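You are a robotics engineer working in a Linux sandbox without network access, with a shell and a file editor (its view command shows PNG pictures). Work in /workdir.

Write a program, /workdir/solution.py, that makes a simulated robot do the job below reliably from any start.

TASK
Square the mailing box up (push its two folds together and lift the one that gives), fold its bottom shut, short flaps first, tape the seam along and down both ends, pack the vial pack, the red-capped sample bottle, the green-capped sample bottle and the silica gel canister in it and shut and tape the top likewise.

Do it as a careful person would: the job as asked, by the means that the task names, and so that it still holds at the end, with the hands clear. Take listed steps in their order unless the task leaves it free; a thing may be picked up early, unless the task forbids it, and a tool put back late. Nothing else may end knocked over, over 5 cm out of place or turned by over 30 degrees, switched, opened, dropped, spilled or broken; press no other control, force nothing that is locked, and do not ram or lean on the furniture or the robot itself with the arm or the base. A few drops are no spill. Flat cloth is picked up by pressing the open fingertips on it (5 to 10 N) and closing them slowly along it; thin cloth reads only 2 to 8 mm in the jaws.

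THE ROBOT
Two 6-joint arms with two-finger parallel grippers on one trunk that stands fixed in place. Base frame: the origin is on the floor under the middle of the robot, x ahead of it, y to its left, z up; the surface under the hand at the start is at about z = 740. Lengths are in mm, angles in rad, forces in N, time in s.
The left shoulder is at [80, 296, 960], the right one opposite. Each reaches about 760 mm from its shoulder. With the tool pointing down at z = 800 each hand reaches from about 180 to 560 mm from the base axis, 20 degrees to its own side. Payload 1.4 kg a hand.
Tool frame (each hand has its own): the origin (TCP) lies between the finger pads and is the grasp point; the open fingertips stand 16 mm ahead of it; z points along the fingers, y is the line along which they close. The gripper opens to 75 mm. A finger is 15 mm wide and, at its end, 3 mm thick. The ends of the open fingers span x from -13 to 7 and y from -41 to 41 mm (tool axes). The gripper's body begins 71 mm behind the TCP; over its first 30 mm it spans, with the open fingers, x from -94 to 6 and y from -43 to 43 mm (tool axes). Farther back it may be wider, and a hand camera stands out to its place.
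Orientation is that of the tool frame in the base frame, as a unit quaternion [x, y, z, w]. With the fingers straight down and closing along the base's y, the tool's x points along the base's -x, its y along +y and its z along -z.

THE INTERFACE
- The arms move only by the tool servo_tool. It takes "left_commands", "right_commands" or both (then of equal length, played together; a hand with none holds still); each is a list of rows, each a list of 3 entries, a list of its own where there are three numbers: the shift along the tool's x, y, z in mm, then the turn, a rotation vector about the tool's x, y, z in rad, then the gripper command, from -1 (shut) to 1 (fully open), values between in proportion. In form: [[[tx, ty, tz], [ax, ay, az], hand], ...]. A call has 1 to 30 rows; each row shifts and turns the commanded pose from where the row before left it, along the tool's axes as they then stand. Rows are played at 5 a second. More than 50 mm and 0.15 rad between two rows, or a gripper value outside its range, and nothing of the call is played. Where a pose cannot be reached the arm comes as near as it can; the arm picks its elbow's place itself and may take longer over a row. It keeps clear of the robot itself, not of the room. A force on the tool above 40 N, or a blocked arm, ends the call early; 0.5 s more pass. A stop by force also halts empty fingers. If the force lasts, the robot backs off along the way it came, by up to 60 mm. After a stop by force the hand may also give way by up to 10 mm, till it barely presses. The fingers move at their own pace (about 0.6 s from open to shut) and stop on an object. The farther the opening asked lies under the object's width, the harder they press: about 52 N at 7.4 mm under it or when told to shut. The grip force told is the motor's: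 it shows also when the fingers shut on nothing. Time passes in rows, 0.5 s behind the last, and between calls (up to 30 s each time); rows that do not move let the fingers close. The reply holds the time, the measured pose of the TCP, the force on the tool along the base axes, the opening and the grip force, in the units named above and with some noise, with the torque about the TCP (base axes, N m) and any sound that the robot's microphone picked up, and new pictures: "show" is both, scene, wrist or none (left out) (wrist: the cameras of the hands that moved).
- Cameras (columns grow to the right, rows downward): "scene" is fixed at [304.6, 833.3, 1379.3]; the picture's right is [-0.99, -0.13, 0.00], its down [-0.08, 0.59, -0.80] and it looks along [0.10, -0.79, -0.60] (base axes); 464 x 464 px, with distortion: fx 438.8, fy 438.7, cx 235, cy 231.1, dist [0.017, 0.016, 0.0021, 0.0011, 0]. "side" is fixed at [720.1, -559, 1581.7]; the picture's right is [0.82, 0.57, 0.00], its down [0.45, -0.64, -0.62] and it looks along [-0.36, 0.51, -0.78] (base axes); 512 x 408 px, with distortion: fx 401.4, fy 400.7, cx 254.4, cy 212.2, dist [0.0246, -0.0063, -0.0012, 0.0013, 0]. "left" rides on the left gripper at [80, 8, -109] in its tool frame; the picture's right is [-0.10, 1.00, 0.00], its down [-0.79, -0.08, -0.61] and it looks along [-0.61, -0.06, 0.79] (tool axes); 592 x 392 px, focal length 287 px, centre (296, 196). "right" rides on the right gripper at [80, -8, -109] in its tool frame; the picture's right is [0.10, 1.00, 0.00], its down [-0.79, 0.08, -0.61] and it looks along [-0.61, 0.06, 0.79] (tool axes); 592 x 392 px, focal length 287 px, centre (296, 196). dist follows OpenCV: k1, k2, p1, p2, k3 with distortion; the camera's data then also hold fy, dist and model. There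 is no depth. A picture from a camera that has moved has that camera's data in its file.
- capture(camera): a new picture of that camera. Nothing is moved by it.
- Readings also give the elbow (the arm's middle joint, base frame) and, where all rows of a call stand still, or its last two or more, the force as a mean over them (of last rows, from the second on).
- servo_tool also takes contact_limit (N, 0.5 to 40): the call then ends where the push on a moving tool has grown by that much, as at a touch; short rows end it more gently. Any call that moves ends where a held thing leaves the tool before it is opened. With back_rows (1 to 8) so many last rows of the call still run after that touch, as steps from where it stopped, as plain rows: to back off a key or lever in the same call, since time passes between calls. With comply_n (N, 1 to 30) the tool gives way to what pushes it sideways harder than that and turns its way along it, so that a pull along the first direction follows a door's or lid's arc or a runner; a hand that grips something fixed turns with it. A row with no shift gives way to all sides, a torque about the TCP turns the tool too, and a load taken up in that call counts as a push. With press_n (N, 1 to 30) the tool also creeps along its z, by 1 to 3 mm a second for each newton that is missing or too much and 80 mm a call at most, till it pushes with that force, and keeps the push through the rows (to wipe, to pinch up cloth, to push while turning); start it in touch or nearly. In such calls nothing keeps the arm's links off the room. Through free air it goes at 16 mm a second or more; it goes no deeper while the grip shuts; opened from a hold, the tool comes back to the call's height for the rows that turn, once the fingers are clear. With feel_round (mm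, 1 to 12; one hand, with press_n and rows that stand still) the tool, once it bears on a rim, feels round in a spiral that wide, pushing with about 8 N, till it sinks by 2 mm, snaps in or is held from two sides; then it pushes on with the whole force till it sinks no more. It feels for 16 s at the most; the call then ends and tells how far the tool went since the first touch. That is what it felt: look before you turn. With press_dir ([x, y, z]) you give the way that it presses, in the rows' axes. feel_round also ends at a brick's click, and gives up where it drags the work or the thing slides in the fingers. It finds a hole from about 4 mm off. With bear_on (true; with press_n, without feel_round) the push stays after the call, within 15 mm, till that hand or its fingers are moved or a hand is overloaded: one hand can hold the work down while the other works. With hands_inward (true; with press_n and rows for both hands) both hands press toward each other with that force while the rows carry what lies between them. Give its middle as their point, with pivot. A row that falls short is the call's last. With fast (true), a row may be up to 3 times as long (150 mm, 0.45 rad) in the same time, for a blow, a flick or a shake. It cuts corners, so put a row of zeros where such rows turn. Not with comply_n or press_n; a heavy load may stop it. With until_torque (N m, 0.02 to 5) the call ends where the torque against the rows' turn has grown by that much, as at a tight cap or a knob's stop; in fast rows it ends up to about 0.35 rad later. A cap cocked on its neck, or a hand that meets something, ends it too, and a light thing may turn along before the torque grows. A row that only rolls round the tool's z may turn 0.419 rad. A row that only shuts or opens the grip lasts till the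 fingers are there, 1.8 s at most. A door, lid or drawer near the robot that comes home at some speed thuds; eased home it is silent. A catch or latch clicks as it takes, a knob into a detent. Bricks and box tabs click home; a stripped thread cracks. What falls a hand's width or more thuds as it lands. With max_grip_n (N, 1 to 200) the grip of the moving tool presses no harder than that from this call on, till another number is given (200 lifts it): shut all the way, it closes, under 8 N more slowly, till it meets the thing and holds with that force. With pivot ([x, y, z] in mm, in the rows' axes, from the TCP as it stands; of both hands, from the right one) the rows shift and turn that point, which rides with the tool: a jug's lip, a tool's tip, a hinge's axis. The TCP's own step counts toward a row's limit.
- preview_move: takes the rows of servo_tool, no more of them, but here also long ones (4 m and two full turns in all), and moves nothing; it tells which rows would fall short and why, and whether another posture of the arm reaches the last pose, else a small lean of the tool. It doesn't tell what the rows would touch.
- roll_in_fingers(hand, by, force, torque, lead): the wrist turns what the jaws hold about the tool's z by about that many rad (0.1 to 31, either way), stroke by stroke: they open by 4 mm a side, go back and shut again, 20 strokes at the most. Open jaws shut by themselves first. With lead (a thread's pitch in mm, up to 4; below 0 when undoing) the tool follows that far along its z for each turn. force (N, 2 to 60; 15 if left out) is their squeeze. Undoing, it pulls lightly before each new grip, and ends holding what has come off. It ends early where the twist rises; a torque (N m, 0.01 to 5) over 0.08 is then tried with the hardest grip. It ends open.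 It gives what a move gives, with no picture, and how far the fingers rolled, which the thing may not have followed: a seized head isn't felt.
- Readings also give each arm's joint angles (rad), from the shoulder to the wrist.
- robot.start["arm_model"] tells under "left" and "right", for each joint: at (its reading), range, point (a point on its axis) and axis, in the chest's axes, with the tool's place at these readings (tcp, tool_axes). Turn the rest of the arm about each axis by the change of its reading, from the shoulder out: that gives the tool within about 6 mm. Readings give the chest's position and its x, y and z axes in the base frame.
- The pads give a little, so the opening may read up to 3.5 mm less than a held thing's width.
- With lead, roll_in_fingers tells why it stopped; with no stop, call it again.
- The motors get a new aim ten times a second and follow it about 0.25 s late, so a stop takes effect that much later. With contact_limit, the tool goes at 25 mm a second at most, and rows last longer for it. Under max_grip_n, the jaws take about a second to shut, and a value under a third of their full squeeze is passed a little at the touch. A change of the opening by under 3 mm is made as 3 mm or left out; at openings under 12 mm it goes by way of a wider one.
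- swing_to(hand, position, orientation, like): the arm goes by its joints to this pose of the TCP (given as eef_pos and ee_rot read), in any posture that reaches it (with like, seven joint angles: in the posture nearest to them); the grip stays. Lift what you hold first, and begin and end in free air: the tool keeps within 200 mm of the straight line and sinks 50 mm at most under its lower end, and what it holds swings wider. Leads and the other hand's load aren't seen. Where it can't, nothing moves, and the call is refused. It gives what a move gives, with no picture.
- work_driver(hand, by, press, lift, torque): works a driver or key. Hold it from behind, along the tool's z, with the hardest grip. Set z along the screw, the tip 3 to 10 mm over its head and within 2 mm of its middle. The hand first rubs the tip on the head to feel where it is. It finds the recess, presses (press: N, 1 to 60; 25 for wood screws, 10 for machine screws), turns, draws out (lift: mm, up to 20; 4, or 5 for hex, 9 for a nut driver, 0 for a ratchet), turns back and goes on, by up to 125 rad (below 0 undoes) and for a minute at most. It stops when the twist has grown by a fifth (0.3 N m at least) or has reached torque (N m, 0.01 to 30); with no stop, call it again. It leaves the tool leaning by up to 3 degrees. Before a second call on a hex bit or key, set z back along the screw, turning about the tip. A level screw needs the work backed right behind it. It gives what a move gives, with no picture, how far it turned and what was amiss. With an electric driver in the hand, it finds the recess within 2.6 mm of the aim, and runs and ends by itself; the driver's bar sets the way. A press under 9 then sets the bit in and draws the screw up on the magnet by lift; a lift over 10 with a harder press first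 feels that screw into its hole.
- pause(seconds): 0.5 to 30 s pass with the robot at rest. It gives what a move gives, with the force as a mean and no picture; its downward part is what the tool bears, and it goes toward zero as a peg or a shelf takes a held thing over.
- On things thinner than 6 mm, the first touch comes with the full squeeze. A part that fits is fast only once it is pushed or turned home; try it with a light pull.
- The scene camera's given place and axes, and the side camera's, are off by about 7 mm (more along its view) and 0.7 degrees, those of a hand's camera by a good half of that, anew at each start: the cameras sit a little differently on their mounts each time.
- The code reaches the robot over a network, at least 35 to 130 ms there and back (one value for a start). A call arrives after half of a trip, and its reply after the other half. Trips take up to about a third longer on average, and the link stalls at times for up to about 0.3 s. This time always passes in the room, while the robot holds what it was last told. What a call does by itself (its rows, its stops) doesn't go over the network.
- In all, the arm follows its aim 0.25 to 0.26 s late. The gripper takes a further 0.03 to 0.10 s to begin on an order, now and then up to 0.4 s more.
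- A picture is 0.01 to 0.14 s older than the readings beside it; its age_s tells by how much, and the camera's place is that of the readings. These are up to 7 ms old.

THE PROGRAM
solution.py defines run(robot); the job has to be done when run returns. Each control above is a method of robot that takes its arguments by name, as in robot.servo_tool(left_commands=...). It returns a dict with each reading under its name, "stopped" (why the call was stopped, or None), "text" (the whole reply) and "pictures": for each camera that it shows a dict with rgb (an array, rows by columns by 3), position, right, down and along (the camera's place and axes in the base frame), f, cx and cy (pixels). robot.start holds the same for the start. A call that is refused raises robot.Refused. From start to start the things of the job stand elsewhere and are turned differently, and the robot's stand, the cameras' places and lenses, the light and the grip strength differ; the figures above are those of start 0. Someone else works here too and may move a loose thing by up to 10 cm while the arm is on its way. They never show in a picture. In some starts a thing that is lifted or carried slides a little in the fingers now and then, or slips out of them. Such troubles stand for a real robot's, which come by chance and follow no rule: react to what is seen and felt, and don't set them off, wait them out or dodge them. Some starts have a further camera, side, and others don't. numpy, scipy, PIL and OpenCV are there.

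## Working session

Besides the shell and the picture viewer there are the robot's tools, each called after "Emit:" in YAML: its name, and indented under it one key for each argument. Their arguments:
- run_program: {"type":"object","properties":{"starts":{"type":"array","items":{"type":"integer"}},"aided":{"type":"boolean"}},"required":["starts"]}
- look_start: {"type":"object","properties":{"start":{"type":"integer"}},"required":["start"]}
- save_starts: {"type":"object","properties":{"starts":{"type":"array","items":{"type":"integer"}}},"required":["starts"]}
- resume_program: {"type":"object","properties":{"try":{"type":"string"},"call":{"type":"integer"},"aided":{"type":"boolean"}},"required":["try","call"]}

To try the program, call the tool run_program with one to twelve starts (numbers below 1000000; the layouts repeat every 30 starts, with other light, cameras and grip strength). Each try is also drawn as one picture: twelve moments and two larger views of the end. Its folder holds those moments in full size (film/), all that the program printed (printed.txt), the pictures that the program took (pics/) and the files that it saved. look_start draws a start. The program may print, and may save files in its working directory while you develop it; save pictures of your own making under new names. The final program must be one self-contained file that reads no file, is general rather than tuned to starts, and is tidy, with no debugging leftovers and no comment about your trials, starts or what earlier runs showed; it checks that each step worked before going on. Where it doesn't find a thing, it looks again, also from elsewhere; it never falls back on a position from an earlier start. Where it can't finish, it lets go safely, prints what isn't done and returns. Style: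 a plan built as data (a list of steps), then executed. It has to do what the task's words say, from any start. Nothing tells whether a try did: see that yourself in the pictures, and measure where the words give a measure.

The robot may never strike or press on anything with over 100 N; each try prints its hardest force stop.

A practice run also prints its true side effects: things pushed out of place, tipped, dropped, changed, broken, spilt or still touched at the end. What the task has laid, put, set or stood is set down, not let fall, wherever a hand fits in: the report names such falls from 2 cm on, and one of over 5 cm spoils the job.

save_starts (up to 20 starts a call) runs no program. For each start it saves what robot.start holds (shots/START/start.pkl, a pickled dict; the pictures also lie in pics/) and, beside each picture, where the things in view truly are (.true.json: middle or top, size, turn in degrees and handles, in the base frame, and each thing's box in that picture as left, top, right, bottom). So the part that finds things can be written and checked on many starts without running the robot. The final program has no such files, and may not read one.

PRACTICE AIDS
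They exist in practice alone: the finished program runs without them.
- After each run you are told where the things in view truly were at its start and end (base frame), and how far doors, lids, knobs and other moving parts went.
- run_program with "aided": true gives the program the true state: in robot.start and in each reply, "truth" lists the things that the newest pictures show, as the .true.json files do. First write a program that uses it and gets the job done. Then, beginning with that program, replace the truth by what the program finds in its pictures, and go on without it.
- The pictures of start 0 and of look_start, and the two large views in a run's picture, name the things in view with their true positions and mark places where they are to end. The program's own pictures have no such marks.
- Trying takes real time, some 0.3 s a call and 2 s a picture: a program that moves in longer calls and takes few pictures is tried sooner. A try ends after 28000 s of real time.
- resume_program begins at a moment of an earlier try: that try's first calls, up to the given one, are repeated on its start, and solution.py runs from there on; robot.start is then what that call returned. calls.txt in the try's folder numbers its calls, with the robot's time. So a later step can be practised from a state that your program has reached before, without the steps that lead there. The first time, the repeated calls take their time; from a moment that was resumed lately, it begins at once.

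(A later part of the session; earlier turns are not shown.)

View /workdir/runs/003_start0/film.png

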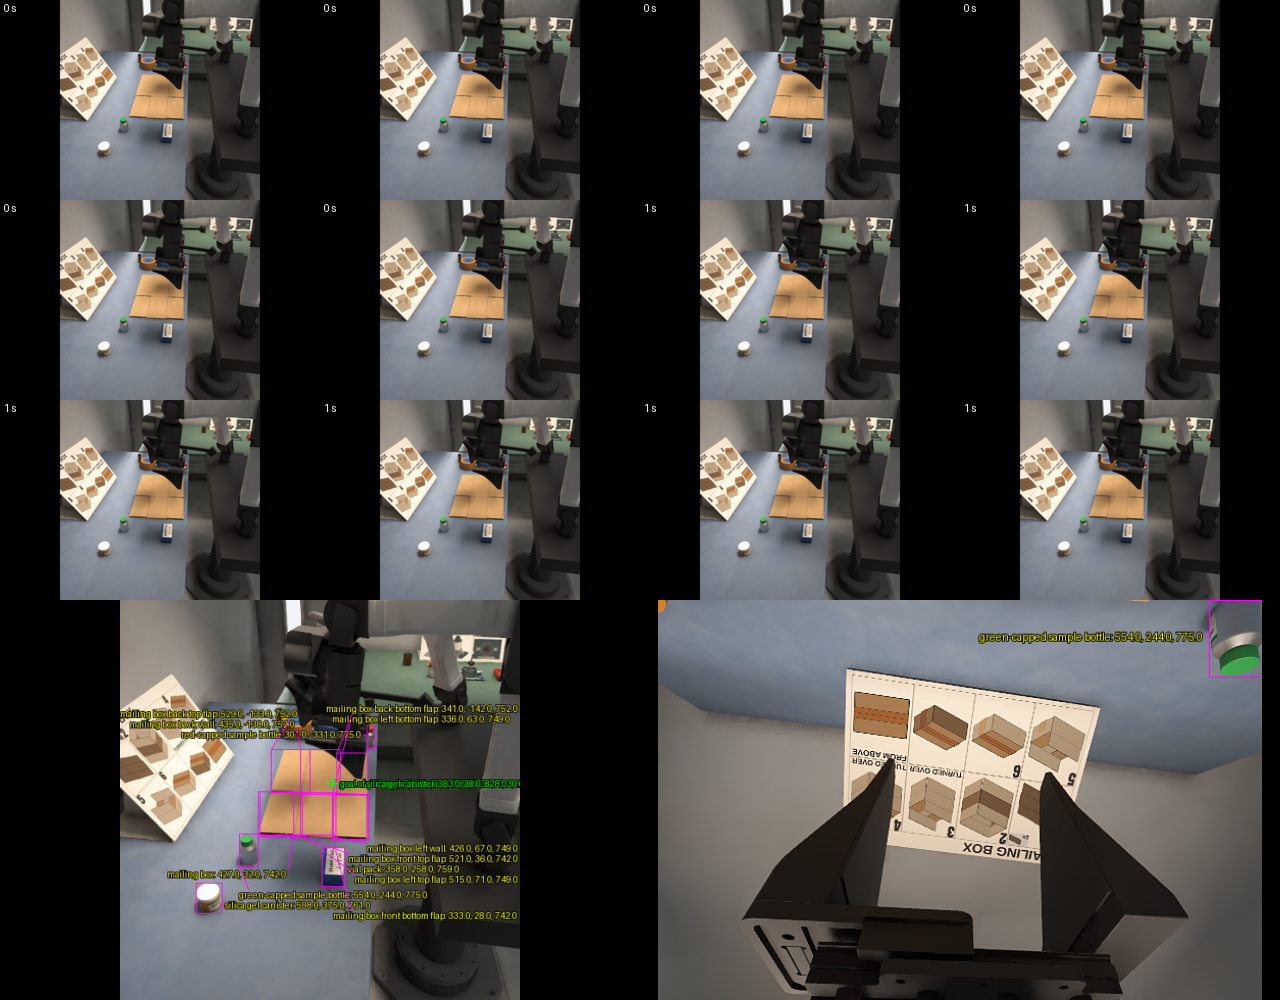

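```bash
cd /workdir; ls -R runs/003_start0; cat runs/003_start0/calls.txt; cat shots/21/pics/*.true.json | grep -o '{"name": "blue tape gun[^}]*}'
```

```text
runs/003_start0:
calls.txt
film
film.png
pics
printed.txt
solution.py

runs/003_start0/film:
00_0s.png
01_0s.png
02_0s.png
03_0s.png
04_0s.png
05_0s.png
06_1s.png
07_1s.png
08_1s.png
09_1s.png
10_1s.png
11_1s.png

runs/003_start0/pics:
000_left.json
000_left.png
000_right.json
000_right.png
000_scene.json
000_scene.png
000_side.json
000_side.png
002_right.json
002_right.png
1 1.0 s swing_to
2 1.1 s capture
{"name": "blue tape gun", "centre": [497.0, -418.0, 769.0], "size": [307.0, 125.0, 58.0], "yaw": -1.0, "tilt": 0, "foot_top_z": [740.0, 798.0], "handles": [[403.0, -434.0, 769.0]]}
{"name": "blue tape gun", "centre": [497.0, -418.0, 769.0], "size": [307.0, 125.0, 58.0], "yaw": -1.0, "tilt": 0, "foot_top_z": [740.0, 798.0], "handles": [[403.0, -434.0, 769.0]], "box": [250, 116, 334, 284]}
{"name": "blue tape gun", "centre": [497.0, -418.0, 769.0], "size": [307.0, 125.0, 58.0], "yaw": -1.0, "tilt": 0, "foot_top_z": [740.0, 798.0], "handles": [[403.0, -434.0, 769.0]], "box": [277, 67, 361, 135]}
{"name": "blue tape gun", "centre": [497.0, -418.0, 769.0], "size": [307.0, 125.0, 58.0], "yaw": -1.0, "tilt": 0, "foot_top_z": [740.0, 798.0], "handles": [[403.0, -434.0, 769.0]], "box": [305, 324, 447, 404]}
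```

```bash
cd /workdir; pip list 2>/dev/null | head -40; which gcc g++ cc; cat > solution.py <<'E'
import numpy as np, json
from scipy.spatial.transform import Rotation as R
def run(robot):
    def go(h,p,Rm):
        try:
            r=robot.swing_to(hand=h,position=list(p),orientation=list(R.from_matrix(Rm).as_quat()))
            r=robot.capture(camera=h)
            print([t for t in r['truth'] if 'gun' in t['name']])
        except robot.Refused as e: print('refused',p,e)
    D=np.diag([-1.,1,-1])
    def ry(a): return R.from_euler('y',a,degrees=True).as_matrix()
    def rx(a): return R.from_euler('x',a,degrees=True).as_matrix()
    def rz(a): return R.from_euler('z',a,degrees=True).as_matrix()
    go('right',[620,-60,980],ry(-55)@D)
    go('right',[660,-60,930],ry(-62)@D)
    go('right',[660,-60,860],ry(-55)@D)
    go('right',[660,40,860],ry(-62)@D)
    go('right',[500,-430,900],ry(0)@D)
    go('right',[520,-450,850],ry(15)@D)
    go('right',[620,-450,850],ry(-15)@D)
    go('right',[520,-330,830],rz(-90)@ry(-10)@D)
    go('right',[450,-330,830],rz(-90)@ry(-10)@D)
    go('right',[450,-430,900],ry(0)@D)
    go('right',[450,-560,830],rz(60)@ry(-10)@D)
    go('right',[400,-500,830],ry(-10)@D)
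    robot.capture(camera='side')
E
```

```text
which: no gcc in (/usr/local/sbin:/usr/local/bin:/usr/sbin:/usr/bin:/sbin:/bin)
which: no g++ in (/usr/local/sbin:/usr/local/bin:/usr/sbin:/usr/bin:/sbin:/bin)
which: no cc in (/usr/local/sbin:/usr/local/bin:/usr/sbin:/usr/bin:/sbin:/bin)
```

Emit:
run_program:
  starts: [0]
  aided: true

```text
start 0: the program ran to its end; ended at 14 s after 23 calls; force stops 0; side effects: none; picture: runs/004_start0/film.png
truly, at the start (base frame, mm): mailing box middle [427.0, 32.0, 742.0], turned -87.0 degrees; vial pack middle [358.0, 258.0, 759.0], turned -87.0 degrees; mailing box inside top [383.0, 30.0, 828.0], turned -87.0 degrees; red-capped sample bottle middle [301.0, -331.0, 775.0], turned -74.0 degrees; green-capped sample bottle middle [554.0, 244.0, 775.0], turned 61.0 degrees; silica gel canister middle [598.0, 375.0, 761.0], turned -93.0 degrees; mailing box back bottom flap middle [341.0, -142.0, 752.0], turned to 0.0 degrees (shut 90.0, open 0.0); mailing box right bottom flap middle [347.0, -177.0, 745.0], turned to -0.0 degrees (shut 90.0, open 0.0); mailing box back wall middle [435.0, -138.0, 752.0], turned to 178.0 degrees (shut 90.0, open 0.0); mailing box right wall middle [437.0, -173.0, 745.0], turned to 2.0 degrees (shut 90.0, open 0.0); mailing box front bottom flap middle [333.0, 28.0, 742.0], turned to 0.0 degrees (shut 90.0, open 0.0); mailing box left bottom flap middle [336.0, 63.0, 749.0], turned to 0.0 degrees (shut 90.0, open 0.0); mailing box left wall middle [426.0, 67.0, 749.0], turned to 2.0 degrees (shut 90.0, open 0.0); mailing box back top flap middle [529.0, -133.0, 752.0], turned to 0.0 degrees (shut 90.0, open 0.0); mailing box right top flap middle [527.0, -169.0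, 745.0], turned to -0.0 degrees (shut 90.0, open 0.0); mailing box front top flap middle [521.0, 36.0, 742.0], turned to 0.0 degrees (shut 90.0, open 0.0)
truly, at the end (base frame, mm): mailing box middle [427.0, 32.0, 742.0], turned -87.0 degrees; vial pack middle [358.0, 258.0, 759.0], turned -87.0 degrees; mailing box inside top [383.0, 30.0, 828.0], turned -87.0 degrees; red-capped sample bottle middle [301.0, -331.0, 775.0], turned -74.0 degrees; green-capped sample bottle middle [554.0, 244.0, 775.0], turned 61.0 degrees; silica gel canister middle [598.0, 375.0, 761.0], turned -93.0 degrees; blue tape gun middle [522.0, -384.0, 769.0], turned -16.0 degrees; mailing box left bottom flap middle [336.0, 63.0, 749.0], turned to 0.0 degrees (shut 90.0, open 0.0); mailing box right bottom flap middle [347.0, -177.0, 745.0], turned to -0.0 degrees (shut 90.0, open 0.0); mailing box right wall middle [437.0, -173.0, 745.0], turned to 2.0 degrees (shut 90.0, open 0.0); mailing box left wall middle [426.0, 67.0, 749.0], turned to 2.0 degrees (shut 90.0, open 0.0); mailing box front bottom flap middle [333.0, 28.0, 742.0], turned to 0.0 degrees (shut 90.0, open 0.0); mailing box right top flap middle [527.0, -169.0, 745.0], turned to -0.0 degrees (shut 90.0, open 0.0); mailing box back bottom flap middle [341.0, -142.0, 752.0], turned to 0.0 degrees (shut 90.0, open 0.0); mailing box back wall middle [435.0, -138.0, 752.0], turned to 178.0 degrees (shut 90.0, open 0.0); mailing box left top flap middle [515.0, 71.0, 749.0], turned to 0.0 degrees (shut 90.0, open 0.0)
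truly, parts that move: mailing box back bottom flap turns from 90 (shut) to 0 (open) degrees: 0 at the start, 0 to 0 on the way, 0 at the end; mailing box right bottom flap turns from 90 (shut) to 0 (open) degrees: -0 at the start, -0 to -0 on the way, -0 at the end; mailing box back wall turns from 90 (shut) to 0 (open) degrees: 178 at the start, 178 to 178 on the way, 178 at the end; mailing box right wall turns from 90 (shut) to 0 (open) degrees: 2 at the start, 2 to 2 on the way, 2 at the end; mailing box front bottom flap turns from 90 (shut) to 0 (open) degrees: 0 at the start, 0 to 0 on the way, 0 at the end; mailing box left bottom flap turns from 90 (shut) to 0 (open) degrees: 0 at the start, 0 to 0 on the way, 0 at the end; mailing box left wall turns from 90 (shut) to 0 (open) degrees: 2 at the start, 2 to 2 on the way, 2 at the end; mailing box back top flap turns from 90 (shut) to 0 (open) degrees: 0 at the start, 0 to 0 on the way, 0 at the end
[]
[]
[]
[]
[{'name': 'blue tape gun', 'centre': [522.0, -384.0, 769.0], 'size': [307.0, 125.0, 58.0], 'yaw': -16.0, 'tilt': 0, 'foot_top_z': [740.0, 798.0], 'handles': [[427.0, -374.0, 769.0]]}]
refused [520, -450, 850] it found no way there; nothing moved
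refused [620, -450, 850] it found no way there; nothing moved
[{'name': 'blue tape gun', 'centre': [522.0, -384.0, 769.0], 'size': [307.0, 125.0, 58.0], 'yaw': -16.0, 'tilt': 0, 'foot_top_z': [740.0, 798.0], 'handles': [[427.0, -374.0, 769.0]]}]
[{'name': 'blue tape gun', 'centre': [522.0, -384.0, 769.0], 'size': [307.0, 125.0, 58.0], 'yaw': -16.0, 'tilt': 0, 'foot_top_z': [740.0, 798.0], 'handles': [[427.0, -374.0, 769.0]]}]
[{'name': 'blue tape gun', 'centre': [522.0, -384.0, 769.0], 'size': [307.0, 125.0, 58.0], 'yaw': -16.0, 'tilt': 0, 'foot_top_z': [740.0, 798.0], 'handles': [[427.0, -374.0, 769.0]]}]
[{'name': 'blue tape gun', 'centre': [522.0, -384.0, 769.0], 'size': [307.0, 125.0, 58.0], 'yaw': -16.0, 'tilt': 0, 'foot_top_z': [740.0, 798.0], 'handles': [[427.0, -374.0, 769.0]]}]
[{'name': 'blue tape gun', 'centre': [522.0, -384.0, 769.0], 'size': [307.0, 125.0, 58.0], 'yaw': -16.0, 'tilt': 0, 'foot_top_z': [740.0, 798.0], 'handles': [[427.0, -374.0, 769.0]]}]
```

```bash
cd /workdir; cat > mont.py <<'E'
#!/usr/bin/env python3
# mont.py out cols scale files...   (file may end in @rot180 or @x0,y0,x1,y1)
import sys
from PIL import Image, ImageDraw
out,cols,sc=sys.argv[1],int(sys.argv[2]),float(sys.argv[3]); ims=[]
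for f in sys.argv[4:]:
    f,*o=f.split('@'); im=Image.open(f).convert('RGB')
    for k in o:
        if k=='r': im=im.rotate(180)
        else: im=im.crop(tuple(map(int,k.split(','))))
    im=im.resize((int(im.width*sc),int(im.height*sc)),Image.LANCZOS)
    ImageDraw.Draw(im).text((3,3),f.split('/')[-1][:-4],fill=(255,255,0)); ims.append(im)
w=max(i.width for i in ims);h=max(i.height for i in ims)
W=Image.new('RGB',(w*cols,h*((len(ims)+cols-1)//cols)))
for k,i in enumerate(ims): W.paste(i,(k%cols*w,k//cols*h))
W.save(out)
E
chmod +x mont.py; P=runs/004_start0/pics; ls $P | grep png; ./mont.py tmp/m.png 2 1.6 $P/002_right.png@r $P/004_right.png@r $P/006_right.png@r $P/008_right.png@r; ./mont.py tmp/m2.png 2 1.5 $(ls $P/0[12]*_right.png)
```

```text
000_left.png
000_right.png
000_scene.png
000_side.png
002_right.png
004_right.png
006_right.png
008_right.png
011_right.png
015_right.png
017_right.png
019_right.png
022_right.png
024_right.png
025_side.png
```

View /workdir/tmp/m.png

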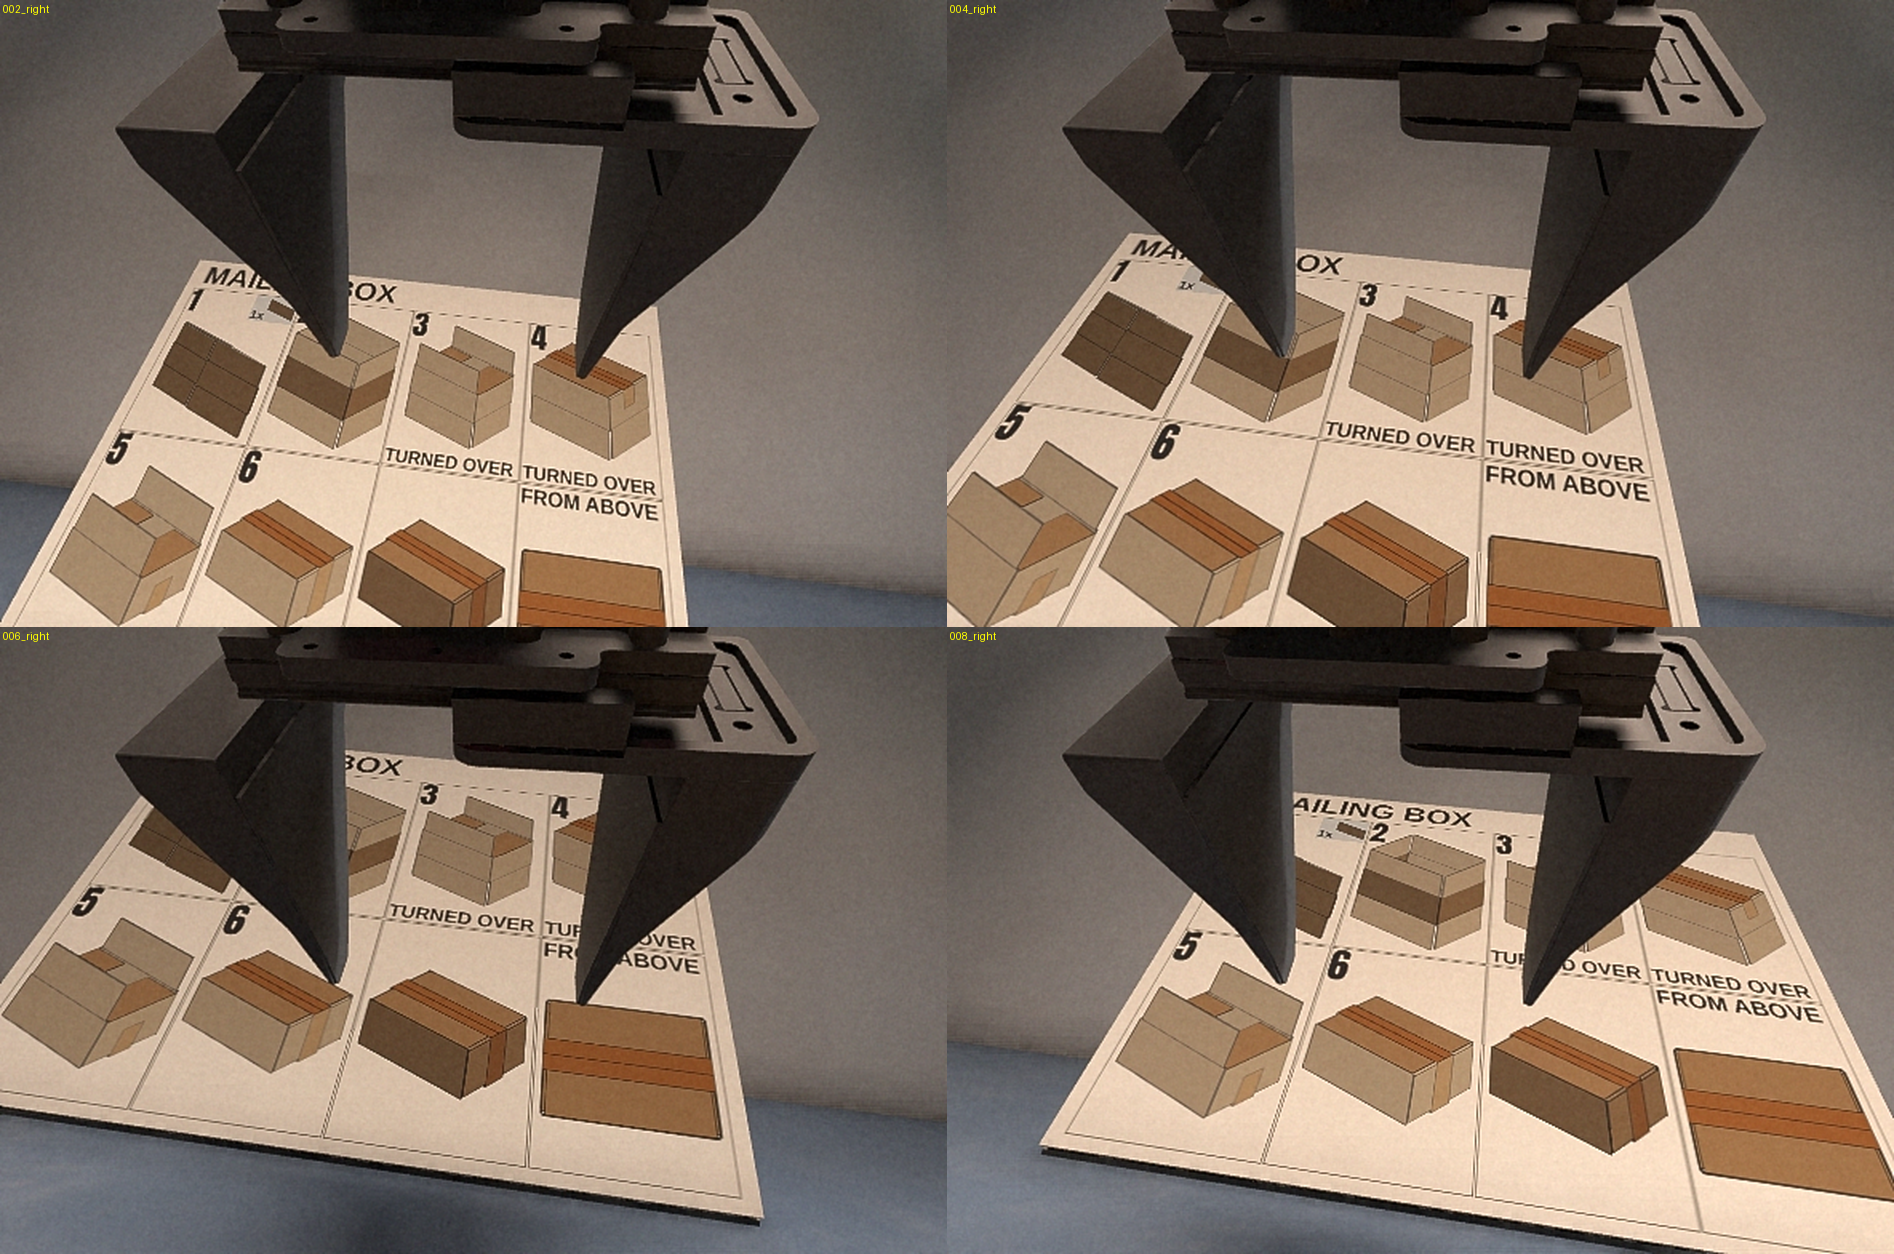

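View /workdir/tmp/m2.png

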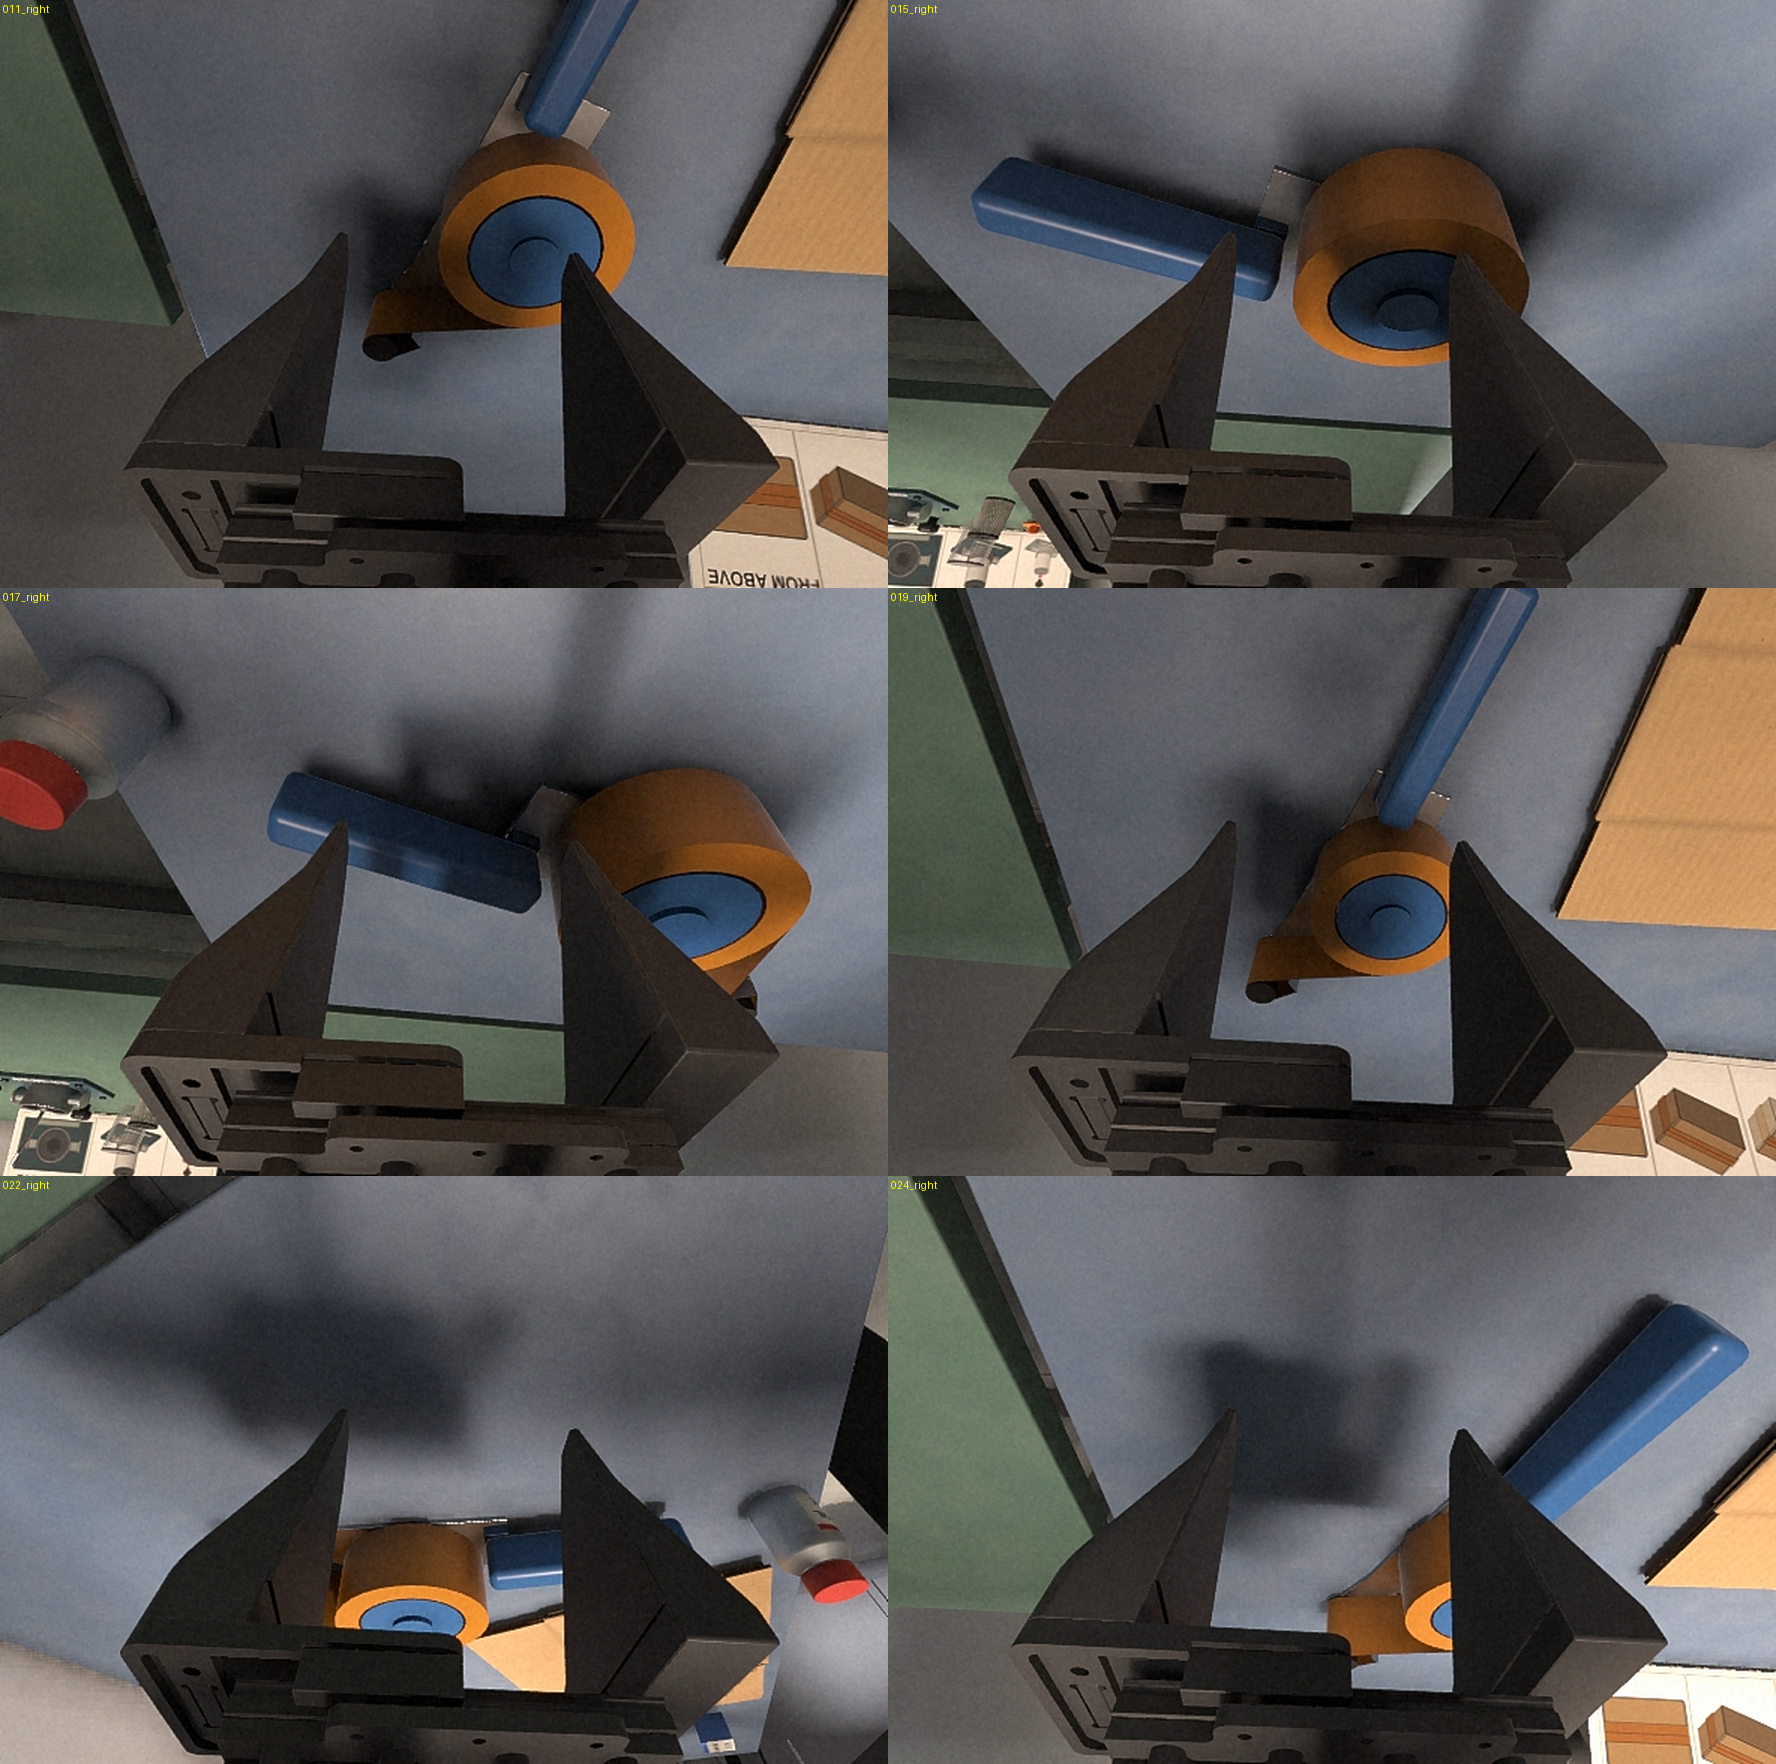

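```bash
cd /workdir; cat > lib.py <<'E'
import numpy as np, json, cv2, pickle
from scipy.spatial.transform import Rotation as Rot
np.set_printoptions(precision=1,suppress=True,linewidth=200)
def rot(axis,a):
    x,y,z=axis; c,s=np.cos(a),np.sin(a); C=1-c
    return np.array([[c+x*x*C,x*y*C-z*s,x*z*C+y*s],[y*x*C+z*s,c+y*y*C,y*z*C-x*s],[z*x*C-y*s,z*y*C+x*s,c+z*z*C]])
def rx(d): return rot((1,0,0),np.radians(d))
def ry(d): return rot((0,1,0),np.radians(d))
def rz(d): return rot((0,0,1),np.radians(d))
def V(*a): return np.array(a,float)
def unit(v): v=np.asarray(v,float); return v/np.linalg.norm(v)
def rv(M): return Rot.from_matrix(M).as_rotvec()
def expm(v): return Rot.from_rotvec(v).as_matrix()
D=np.diag([-1.,1,-1])
def axes(z,x=None,y=None):
    z=unit(z)
    if x is not None: x=unit(x-z*np.dot(x,z)); y=np.cross(z,x)
    else: y=unit(y-z*np.dot(y,z)); x=np.cross(y,z)
    return np.c_[x,y,z]
class Bot:
    def __init__(s,robot):
        s.r=robot; s.truth={}; s.cmd={}; s.g={}; s.take(robot.start); s.log=[]
        for h in('left','right'):
            s.cmd[h]=s.pose(h); s.g[h]=float(np.clip(s.last[h+'_width']/37.5-1,-1,1))
    def take(s,r):
        if 'left_eef_pos' in r: s.last=r
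        for t in r.get('truth') or []: s.truth[t['name'].replace('mailing box ','')]=t
        return r
    def pose(s,h): return np.array(s.last[h+'_eef_pos']),Rot.from_quat(s.last[h+'_ee_rot']).as_matrix()
    def F(s,h): return np.array(s.last[h+'_contact_force'])
    def rep(s,h,tag=''):
        p,R=s.pose(h); c=s.cmd[h]
        print(f"{tag} t{s.last['time_s']} {h[0]} p{p} dp{p-c[0]} dR{np.degrees(rv(R@c[1].T))} F{s.F(h)} w{s.last[h+'_width']} g{s.last[h+'_grip_force']}",s.last['stopped'] or '',s.last.get('sound',''))
    def swing(s,h,p,R,**k):
        s.take(s.r.swing_to(hand=h,position=list(map(float,p)),orientation=list(Rot.from_matrix(R).as_quat()),**k)); s.cmd[h]=(np.array(p,float),R)
    def cap(s,c):
        r=s.take(s.r.capture(camera=c)); return r['pictures'][c]
    def move(s,left=None,right=None,step=25,ang=0.12,hold=0,**k):
        """left/right: list of (p,R[,g]) waypoints, None entries keep"""
        W={h:w for h,w in(('left',left),('right',right)) if w is not None}
        W={h:([w] if isinstance(w,tuple) else w) for h,w in W.items()}
        n=max(len(w) for w in W.values()); P={h:[] for h in W}; cur={h:(*s.cmd[h],s.g[h]) for h in W}
        for i in range(n):
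            nx={}; m=1
            for h,w in W.items():
                t=w[min(i,len(w)-1)]; c=cur[h]
                nx[h]=(c[0] if t[0] is None else np.array(t[0],float),c[1] if t[1] is None else t[1],t[2] if len(t)>2 else c[2])
                m=max(m,int(np.ceil(np.linalg.norm(nx[h][0]-c[0])/step-1e-6)),int(np.ceil(np.linalg.norm(rv(c[1].T@nx[h][1]))/ang-1e-6)))
            for h in W:
                c,t=cur[h],nx[h]; v=rv(c[1].T@t[1])
                P[h]+=[(c[0]+(t[0]-c[0])*j/m,c[1]@expm(v*j/m),t[2]) for j in range(1,m+1)]
            cur=nx
        for h in W: P[h]+=[P[h][-1]]*hold
        N=len(P[h])
        for a in range(0,N,30):
            kw={}
            for h in W:
                rows=[]; p0,R0=s.cmd[h]
                for p,R,g in P[h][a:a+30]:
                    rows.append([(R0.T@(p-p0)).tolist(),rv(R0.T@R).tolist(),float(g)]); p0,R0=p,R
                kw[h+'_commands']=rows; s.cmd[h]=(p0,R0); s.g[h]=g
            kk=dict(k)
            if a+30<N: kk.pop('show',None)
            r=s.take(s.r.servo_tool(**kw,**kk))
            if r['stopped']:
                print('STOPPED',r['stopped'])
                for h in W: s.cmd[h]=s.pose(h)
                break
        return r
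    def grip(s,h,g,**k): return s.move(**{h:(None,None,g)},hold=1,**k)
    def angles(s):
        return ' '.join(f"{''.join(w[0] for w in n.split())}={t['now']:.0f}" for n,t in s.truth.items() if 'now' in t)
E
cat > mk <<'E'
#!/bin/bash
cat /workdir/lib.py "$@" > /workdir/solution.py; python3 -m py_compile /workdir/solution.py
E
chmod +x mk; mkdir -p exp; cat > exp/e1.py <<'E'
def run(robot):
    b=Bot(robot); h='right'
    for i in range(3): b.move(right=(None,None)); b.rep(h,'zero')
    b.move(right=(V(400,-150,900),D)); b.rep(h); print(b.last['text']); print(b.last.keys())
    for i in range(3): b.move(right=(None,None)); b.rep(h,'zero')
    b.move(right=(V(430,-400,900),D)); b.rep(h)
    b.cap('right'); g=b.truth['blue tape gun']; print(g)
    Y=rz(g['yaw']); c=np.array(g['centre']); hd=np.array(g['handles'][0]); print(Y.T@(hd-c))
    # stiffness on the table
    b.move(right=(V(400,-520,790),D,-1)); b.rep(h)
    for z in (770,762,756,750,744,738,732,726): b.move(right=(V(400,-520,z),D),hold=2); b.rep(h,f'z{z}')
    b.move(right=(V(400,-520,860),D,1)); b.rep(h)
    R=rz(6)@Y@D
    b.move(right=(hd+V(0,0,70),R)); b.rep(h); b.cap(h)
    b.move(right=(hd+V(0,0,0),R)); b.rep(h); b.cap(h)
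    b.grip(h,-1); b.rep(h); b.cap(h); print(b.truth['blue tape gun'])
    b.move(right=(hd+V(0,0,130),R),step=15); b.rep(h); b.cap(h); print(b.truth['blue tape gun'])
    def look(pl,Rl):
        b.move(left=(pl,Rl)); b.rep('left'); b.cap('left'); print(b.truth['blue tape gun'])
    b.move(right=(V(380,-150,900),rz(60)@D)); b.rep(h); b.cap(h); print(b.truth['blue tape gun'])
    look(V(400,130,960),rz(-45)@D)
    look(V(440,80,950),rz(-45)@D)
    look(V(450,130,900),rz(-80)@ry(-20)@D)
    look(V(450,130,860),rz(-80)@ry(-45)@D)
    b.move(right=(V(420,-150,900),rz(90)@D)); b.rep(h); b.cap('left')
    b.move(right=(V(420,-150,900),rz(110)@D)); b.rep(h); b.cap('left')
    b.move(right=(V(420,-150,900),rz(90)@rx(-40)@D)); b.rep(h); b.cap('left')
E
./mk exp/e1.py
```

```text
(no output)
```

Emit:
run_program:
  starts: [0]
  aided: true

```text
start 0: the program ran to its end; ended at 46 s after 43 calls; force stops 0; side effects: post gun is still touched; picture: runs/005_start0/film.png
truly, at the start (base frame, mm): mailing box middle [427.0, 32.0, 742.0], turned -87.0 degrees; vial pack middle [358.0, 258.0, 759.0], turned -87.0 degrees; mailing box inside top [383.0, 30.0, 828.0], turned -87.0 degrees; red-capped sample bottle middle [301.0, -331.0, 775.0], turned -74.0 degrees; green-capped sample bottle middle [554.0, 244.0, 775.0], turned 61.0 degrees; silica gel canister middle [598.0, 375.0, 761.0], turned -93.0 degrees; mailing box back bottom flap middle [341.0, -142.0, 752.0], turned to 0.0 degrees (shut 90.0, open 0.0); mailing box right bottom flap middle [347.0, -177.0, 745.0], turned to -0.0 degrees (shut 90.0, open 0.0); mailing box back wall middle [435.0, -138.0, 752.0], turned to 178.0 degrees (shut 90.0, open 0.0); mailing box right wall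 middle [437.0, -173.0, 745.0], turned to 2.0 degrees (shut 90.0, open 0.0); mailing box front bottom flap middle [333.0, 28.0, 742.0], turned to 0.0 degrees (shut 90.0, open 0.0); mailing box left bottom flap middle [336.0, 63.0, 749.0], turned to 0.0 degrees (shut 90.0, open 0.0); mailing box left wall middle [426.0, 67.0, 749.0], turned to 2.0 degrees (shut 90.0, open 0.0); mailing box back top flap middle [529.0, -133.0, 752.0], turned to 0.0 degrees (shut 90.0, open 0.0); mailing box right top flap middle [527.0, -169.0, 745.0], turned to -0.0 degrees (shut 90.0, open 0.0); mailing box front top flap middle [521.0, 36.0, 742.0], turned to 0.0 degrees (shut 90.0, open 0.0)
truly, at the end (base frame, mm): mailing box middle [427.0, 32.0, 742.0], turned -87.0 degrees; vial pack middle [358.0, 258.0, 759.0], turned -87.0 degrees; mailing box inside top [383.0, 30.0, 828.0], turned -87.0 degrees; red-capped sample bottle middle [301.0, -331.0, 775.0], turned -74.0 degrees; green-capped sample bottle middle [554.0, 244.0, 775.0], turned 61.0 degrees; silica gel canister middle [598.0, 375.0, 761.0], turned -93.0 degrees; blue tape gun middle [397.0, -76.0, 856.0], turned 90.0 degrees; mailing box back wall middle [435.0, -138.0, 752.0], turned to 178.0 degrees (shut 90.0, open 0.0); mailing box right wall middle [437.0, -173.0, 745.0], turned to 2.0 degrees (shut 90.0, open 0.0); mailing box left wall middle [426.0, 67.0, 749.0], turned to 2.0 degrees (shut 90.0, open 0.0); mailing box back bottom flap middle [341.0, -142.0, 752.0], turned to 0.0 degrees (shut 90.0, open 0.0); mailing box right bottom flap middle [347.0, -177.0, 745.0], turned to -0.0 degrees (shut 90.0, open 0.0); mailing box left top flap middle [515.0, 71.0, 749.0], turned to 0.0 degrees (shut 90.0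, open 0.0); mailing box left bottom flap middle [336.0, 63.0, 749.0], turned to 0.0 degrees (shut 90.0, open 0.0); mailing box back top flap middle [529.0, -133.0, 752.0], turned to 0.0 degrees (shut 90.0, open 0.0); mailing box right top flap middle [527.0, -169.0, 745.0], turned to -0.0 degrees (shut 90.0, open 0.0)
truly, parts that move: mailing box back bottom flap turns from 90 (shut) to 0 (open) degrees: 0 at the start, 0 to 0 on the way, 0 at the end; mailing box right bottom flap turns from 90 (shut) to 0 (open) degrees: -0 at the start, -0 to -0 on the way, -0 at the end; mailing box back wall turns from 90 (shut) to 0 (open) degrees: 178 at the start, 178 to 178 on the way, 178 at the end; mailing box right wall turns from 90 (shut) to 0 (open) degrees: 2 at the start, 2 to 2 on the way, 2 at the end; mailing box front bottom flap turns from 90 (shut) to 0 (open) degrees: 0 at the start, 0 to 0 on the way, 0 at the end; mailing box left bottom flap turns from 90 (shut) to 0 (open) degrees: 0 at the start, 0 to 0 on the way, 0 at the end; mailing box left wall turns from 90 (shut) to 0 (open) degrees: 2 at the start, 2 to 2 on the way, 2 at the end; mailing box back top flap turns from 90 (shut) to 0 (open) degrees: 0 at the start, 0 to 0 on the way, 0 at the end
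0 g0.1  
 t25.2 r p[ 426.8 -374.6  839.5] dp[-0.2 -0.6  0.5] dR[-0.1  0.1  0.2] F[ 0.6 -0.1  0.7] w75.0 g0.1  
 t26.6 r p[ 428.7 -374.1  772.1] dp[ 1.7 -0.1  3.1] dR[-0.2 -0.4 -0.1] F[ 1.2 -1.5  1. ] w75.0 g0.1  
 t28.1 r p[ 428.8 -374.9  773.3] dp[ 1.8 -0.9  4.3] dR[-0.2 -0.4 -0.2] F[-1.8 -0.8  2.8] w21.8 g52.1  
{'name': 'blue tape gun', 'centre': [524.0, -374.0, 770.0], 'size': [307.0, 125.0, 58.0], 'yaw': -11.0, 'tilt': 2, 'foot_top_z': [738.0, 802.0], 'handles': [[428.0, -374.0, 770.0]]}
 t30.7 r p[ 415.2 -372.   884.8] dp[-11.8   2.  -14.2] dR[ 0.7  4.1 -0.2] F[-2.4  0.8 -6. ] w21.8 g52.2  
{'name': 'blue tape gun', 'centre': [509.0, -372.0, 872.0], 'size': [307.0, 125.0, 58.0], 'yaw': -11.0, 'tilt': 6, 'foot_top_z': [827.0, 917.0], 'handles': [[414.0, -371.0, 881.0]]}
 t33.6 r p[ 372.5 -155.3  891.7] dp[-7.5 -5.3 -8.3] dR[-2.1  2.1 -0.4] F[-4.7 -2.6 -6. ] w21.8 g52.0  
{'name': 'blue tape gun', 'centre': [408.0, -73.0, 880.0], 'size': [307.0, 125.0, 58.0], 'yaw': 59.0, 'tilt': 5, 'foot_top_z': [835.0, 924.0], 'handles': [[374.0, -162.0, 889.0]]}
 t35.8 l p[398.1 131.2 960.1] dp[-1.9  1.2  0.1] dR[0.1 0.1 0.3] F[-6.1  2.4 -3.3] w75.0 g0.0  
{'name': 'blue tape gun', 'centre': [408.0, -73.0, 880.0], 'size': [307.0, 125.0, 58.0], 'yaw': 59.0, 'tilt': 5, 'foot_top_z': [835.0, 924.0], 'handles': [[374.0, -162.0, 889.0]]}
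 t37.1 l p[425.   98.5 953.7] dp[-15.   18.5   3.7] dR[-0.1 -0.3 -0. ] F[-2.7  2.6 -1.5] w75.0 g0.0  
{'name': 'blue tape gun', 'centre': [408.0, -73.0, 880.0], 'size': [307.0, 125.0, 58.0], 'yaw': 59.0, 'tilt': 5, 'foot_top_z': [835.0, 924.0], 'handles': [[374.0, -162.0, 889.0]]}
 t39.1 l p[436.4 145.3 900.7] dp[-13.6  15.3   0.7] dR[0.2 0.  0.3] F[ 2.1 -1.2  0.8] w75.0 g0.0  
{'name': 'blue tape gun', 'centre': [408.0, -73.0, 880.0], 'size': [307.0, 125.0, 58.0], 'yaw': 59.0, 'tilt': 5, 'foot_top_z': [835.0, 924.0], 'handles': [[375.0, -162.0, 889.0]]}
 t40.6 l p[437.8 145.8 864.5] dp[-12.2  15.8   4.5] dR[ 0.  -0.4 -0.1] F[4.9 0.  0.3] w75.0 g0.1  
{'name': 'blue tape gun', 'centre': [408.0, -73.0, 880.0], 'size': [307.0, 125.0, 58.0], 'yaw': 59.0, 'tilt': 5, 'foot_top_z': [835.0, 924.0], 'handles': [[375.0, -162.0, 889.0]]}
 t42.4 r p[ 415.3 -154.3  891.7] dp[-4.7 -4.3 -8.3] dR[-2.2  1.1 -0.3] F[-2.4 -1.1 -4.5] w21.8 g52.1  
 t43.7 r p[ 419.2 -155.   889. ] dp[ -0.8  -5.  -11. ] dR[-2.2  1.  -0.6] F[-2.6 -1.5 -5. ] w21.8 g52.5  
 t45.9 r p[ 407.5 -159.5  882. ] dp[-12.5  -9.5 -18. ] dR[-3.9  4.6  0.8] F[ 2.8  1.2 -4.4] w21.8 g51.8
```

```bash
cd /workdir; head -42 runs/005_start0/printed.txt | grep -v -e '^left_' -e '^chest' | cut -c1-250; P=runs/005_start0/pics; ./mont.py tmp/m.png 2 1.5 $(ls $P/*_left.png | tail -7) $(ls $P/*_right.png | tail -1)
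```

```text
zero t0.8 r p[ 317.2 -102.1  983. ] dp[0.1 0.  0. ] dR[0. 0. 0.] F[-1.   0.4 -0.4] w75.0 g0.1  
zero t1.7 r p[ 317.2 -102.1  983. ] dp[0.1 0.  0. ] dR[0. 0. 0.] F[ 0.1 -0.1  0.1] w75.0 g0.1  
zero t2.5 r p[ 317.2 -102.1  983. ] dp[0.1 0.  0. ] dR[0. 0. 0.] F[ 0.3 -0.1  0.8] w75.0 g0.0  
 t4.3 r p[ 398.8 -150.   901.6] dp[-1.2  0.   1.6] dR[0.1 0.  0.1] F[2.9 0.8 0.5] w75.0 g0.0  
time_s: 4.3
right_eef_pos: [398.8, -150.0, 901.6]
right_ee_rot: [-0.001, 1.0, 0.001, 0.0]
right_contact_force: [2.9, 0.8, 0.5]
right_ft_torque: [0.01, 0.01, -0.05]
right_width: 75.0
right_grip_force: 0.0
right_joint angles: [0.374, 0.567, 0.0, 1.405, 1.168, 1.569, 0.372]
right_elbow: [211.0, -241.0, 1182.9]
right joints allow a turn about the tool's z of: [1.745, -2.443]
dict_keys(['stopped', 'text', 'time_s', 'left_eef_pos', 'left_ee_rot', 'left_contact_force', 'left_ft_torque', 'left_width', 'left_grip_force', 'left_joint angles', 'left_elbow', 'right_eef_pos', 'right_ee_rot', 'right_contact_force', 'right_ft_torqu
zero t5.2 r p[ 398.8 -150.2  901.5] dp[-1.2 -0.2  1.5] dR[0.1 0.  0. ] F[-1.9 -0.7 -0.8] w75.0 g0.0  
zero t6.0 r p[ 398.8 -150.2  901.5] dp[-1.2 -0.2  1.5] dR[0.1 0.  0. ] F[-1.1 -0.6  0.4] w75.0 g0.1  
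zero t6.8 r p[ 398.9 -150.2  901.5] dp[-1.1 -0.2  1.5] dR[0.1 0.  0. ] F[-1.9  0.1  0.4] w75.0 g0.1  
 t9.7 r p[ 429.4 -399.7  900.6] dp[-0.6  0.3  0.6] dR[-0.5 -0.2  0. ] F[-4.   2.6 -1.4] w75.0 g0.1  
{'name': 'blue tape gun', 'centre': [522.0, -384.0, 769.0], 'size': [307.0, 125.0, 58.0], 'yaw': -16.0, 'tilt': 0, 'foot_top_z': [740.0, 798.0], 'handles': [[427.0, -374.0, 769.0]]}
[-94.1 -16.6   0. ]
 t11.8 r p[ 399.2 -519.3  792.2] dp[-0.8  0.7  2.2] dR[-0.3  0.2  0. ] F[0.  0.  0.3] w0.0 g34.5  
z770 t13.0 r p[ 400.2 -519.7  773.6] dp[0.2 0.3 3.6] dR[-0.6 -0.1  0. ] F[ 0.  -0.7  0.5] w0.0 g35.0  
z762 t14.3 r p[ 399.8 -519.7  765.2] dp[-0.2  0.3  3.2] dR[-0.5  0.   0. ] F[ 0.  -0.5  1.5] w0.0 g34.2  
z756 t15.5 r p[ 400.2 -519.8  759.5] dp[0.2 0.2 3.5] dR[-0.5  0.   0. ] F[ 0.  -0.2  1.7] w0.0 g34.0  
z750 t16.7 r p[ 400.3 -520.1  755.2] dp[ 0.3 -0.1  5.2] dR[-0.6 -0.1  0. ] F[-0.8  0.2  2.4] w0.0 g34.0  
z744 t17.9 r p[ 400.5 -520.3  754.7] dp[ 0.5 -0.3 10.7] dR[-0.6 -0.2  0. ] F[-0.3  0.5  3.6] w0.0 g34.4  
z738 t19.1 r p[ 400.2 -520.7  754.2] dp[ 0.2 -0.7 16.2] dR[-0.6 -0.2  0. ] F[-0.1  1.2  6.5] w0.0 g34.9  
z732 t20.4 r p[ 400.1 -520.8  753.7] dp[ 0.1 -0.8 21.7] dR[-0.6 -0.1  0. ] F[-3.5  2.5  9.5] w0.0 g34.1  
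z726 t21.6 r p[ 400.1 -520.9  753.4] dp[ 0.1 -0.9 27.4] dR[-0.6 -0.1  0. ] F[-4.   3.  11.5] w0.0 g34.2  
 t23.4 r p[ 397.6 -519.3  855.7] dp[-2.4  0.7 -4.3] dR[-0.   0.7 -0.1] F[ 0.9 -0.9 -1.1] w75.0 g0.1  
 t25.2 r p[ 426.8 -374.6  839.5] dp[-0.2 -0.6  0.5] dR[-0.1  0.1  0.2] F[ 0.6 -0.1  0.7] w75.0 g0.1  
```

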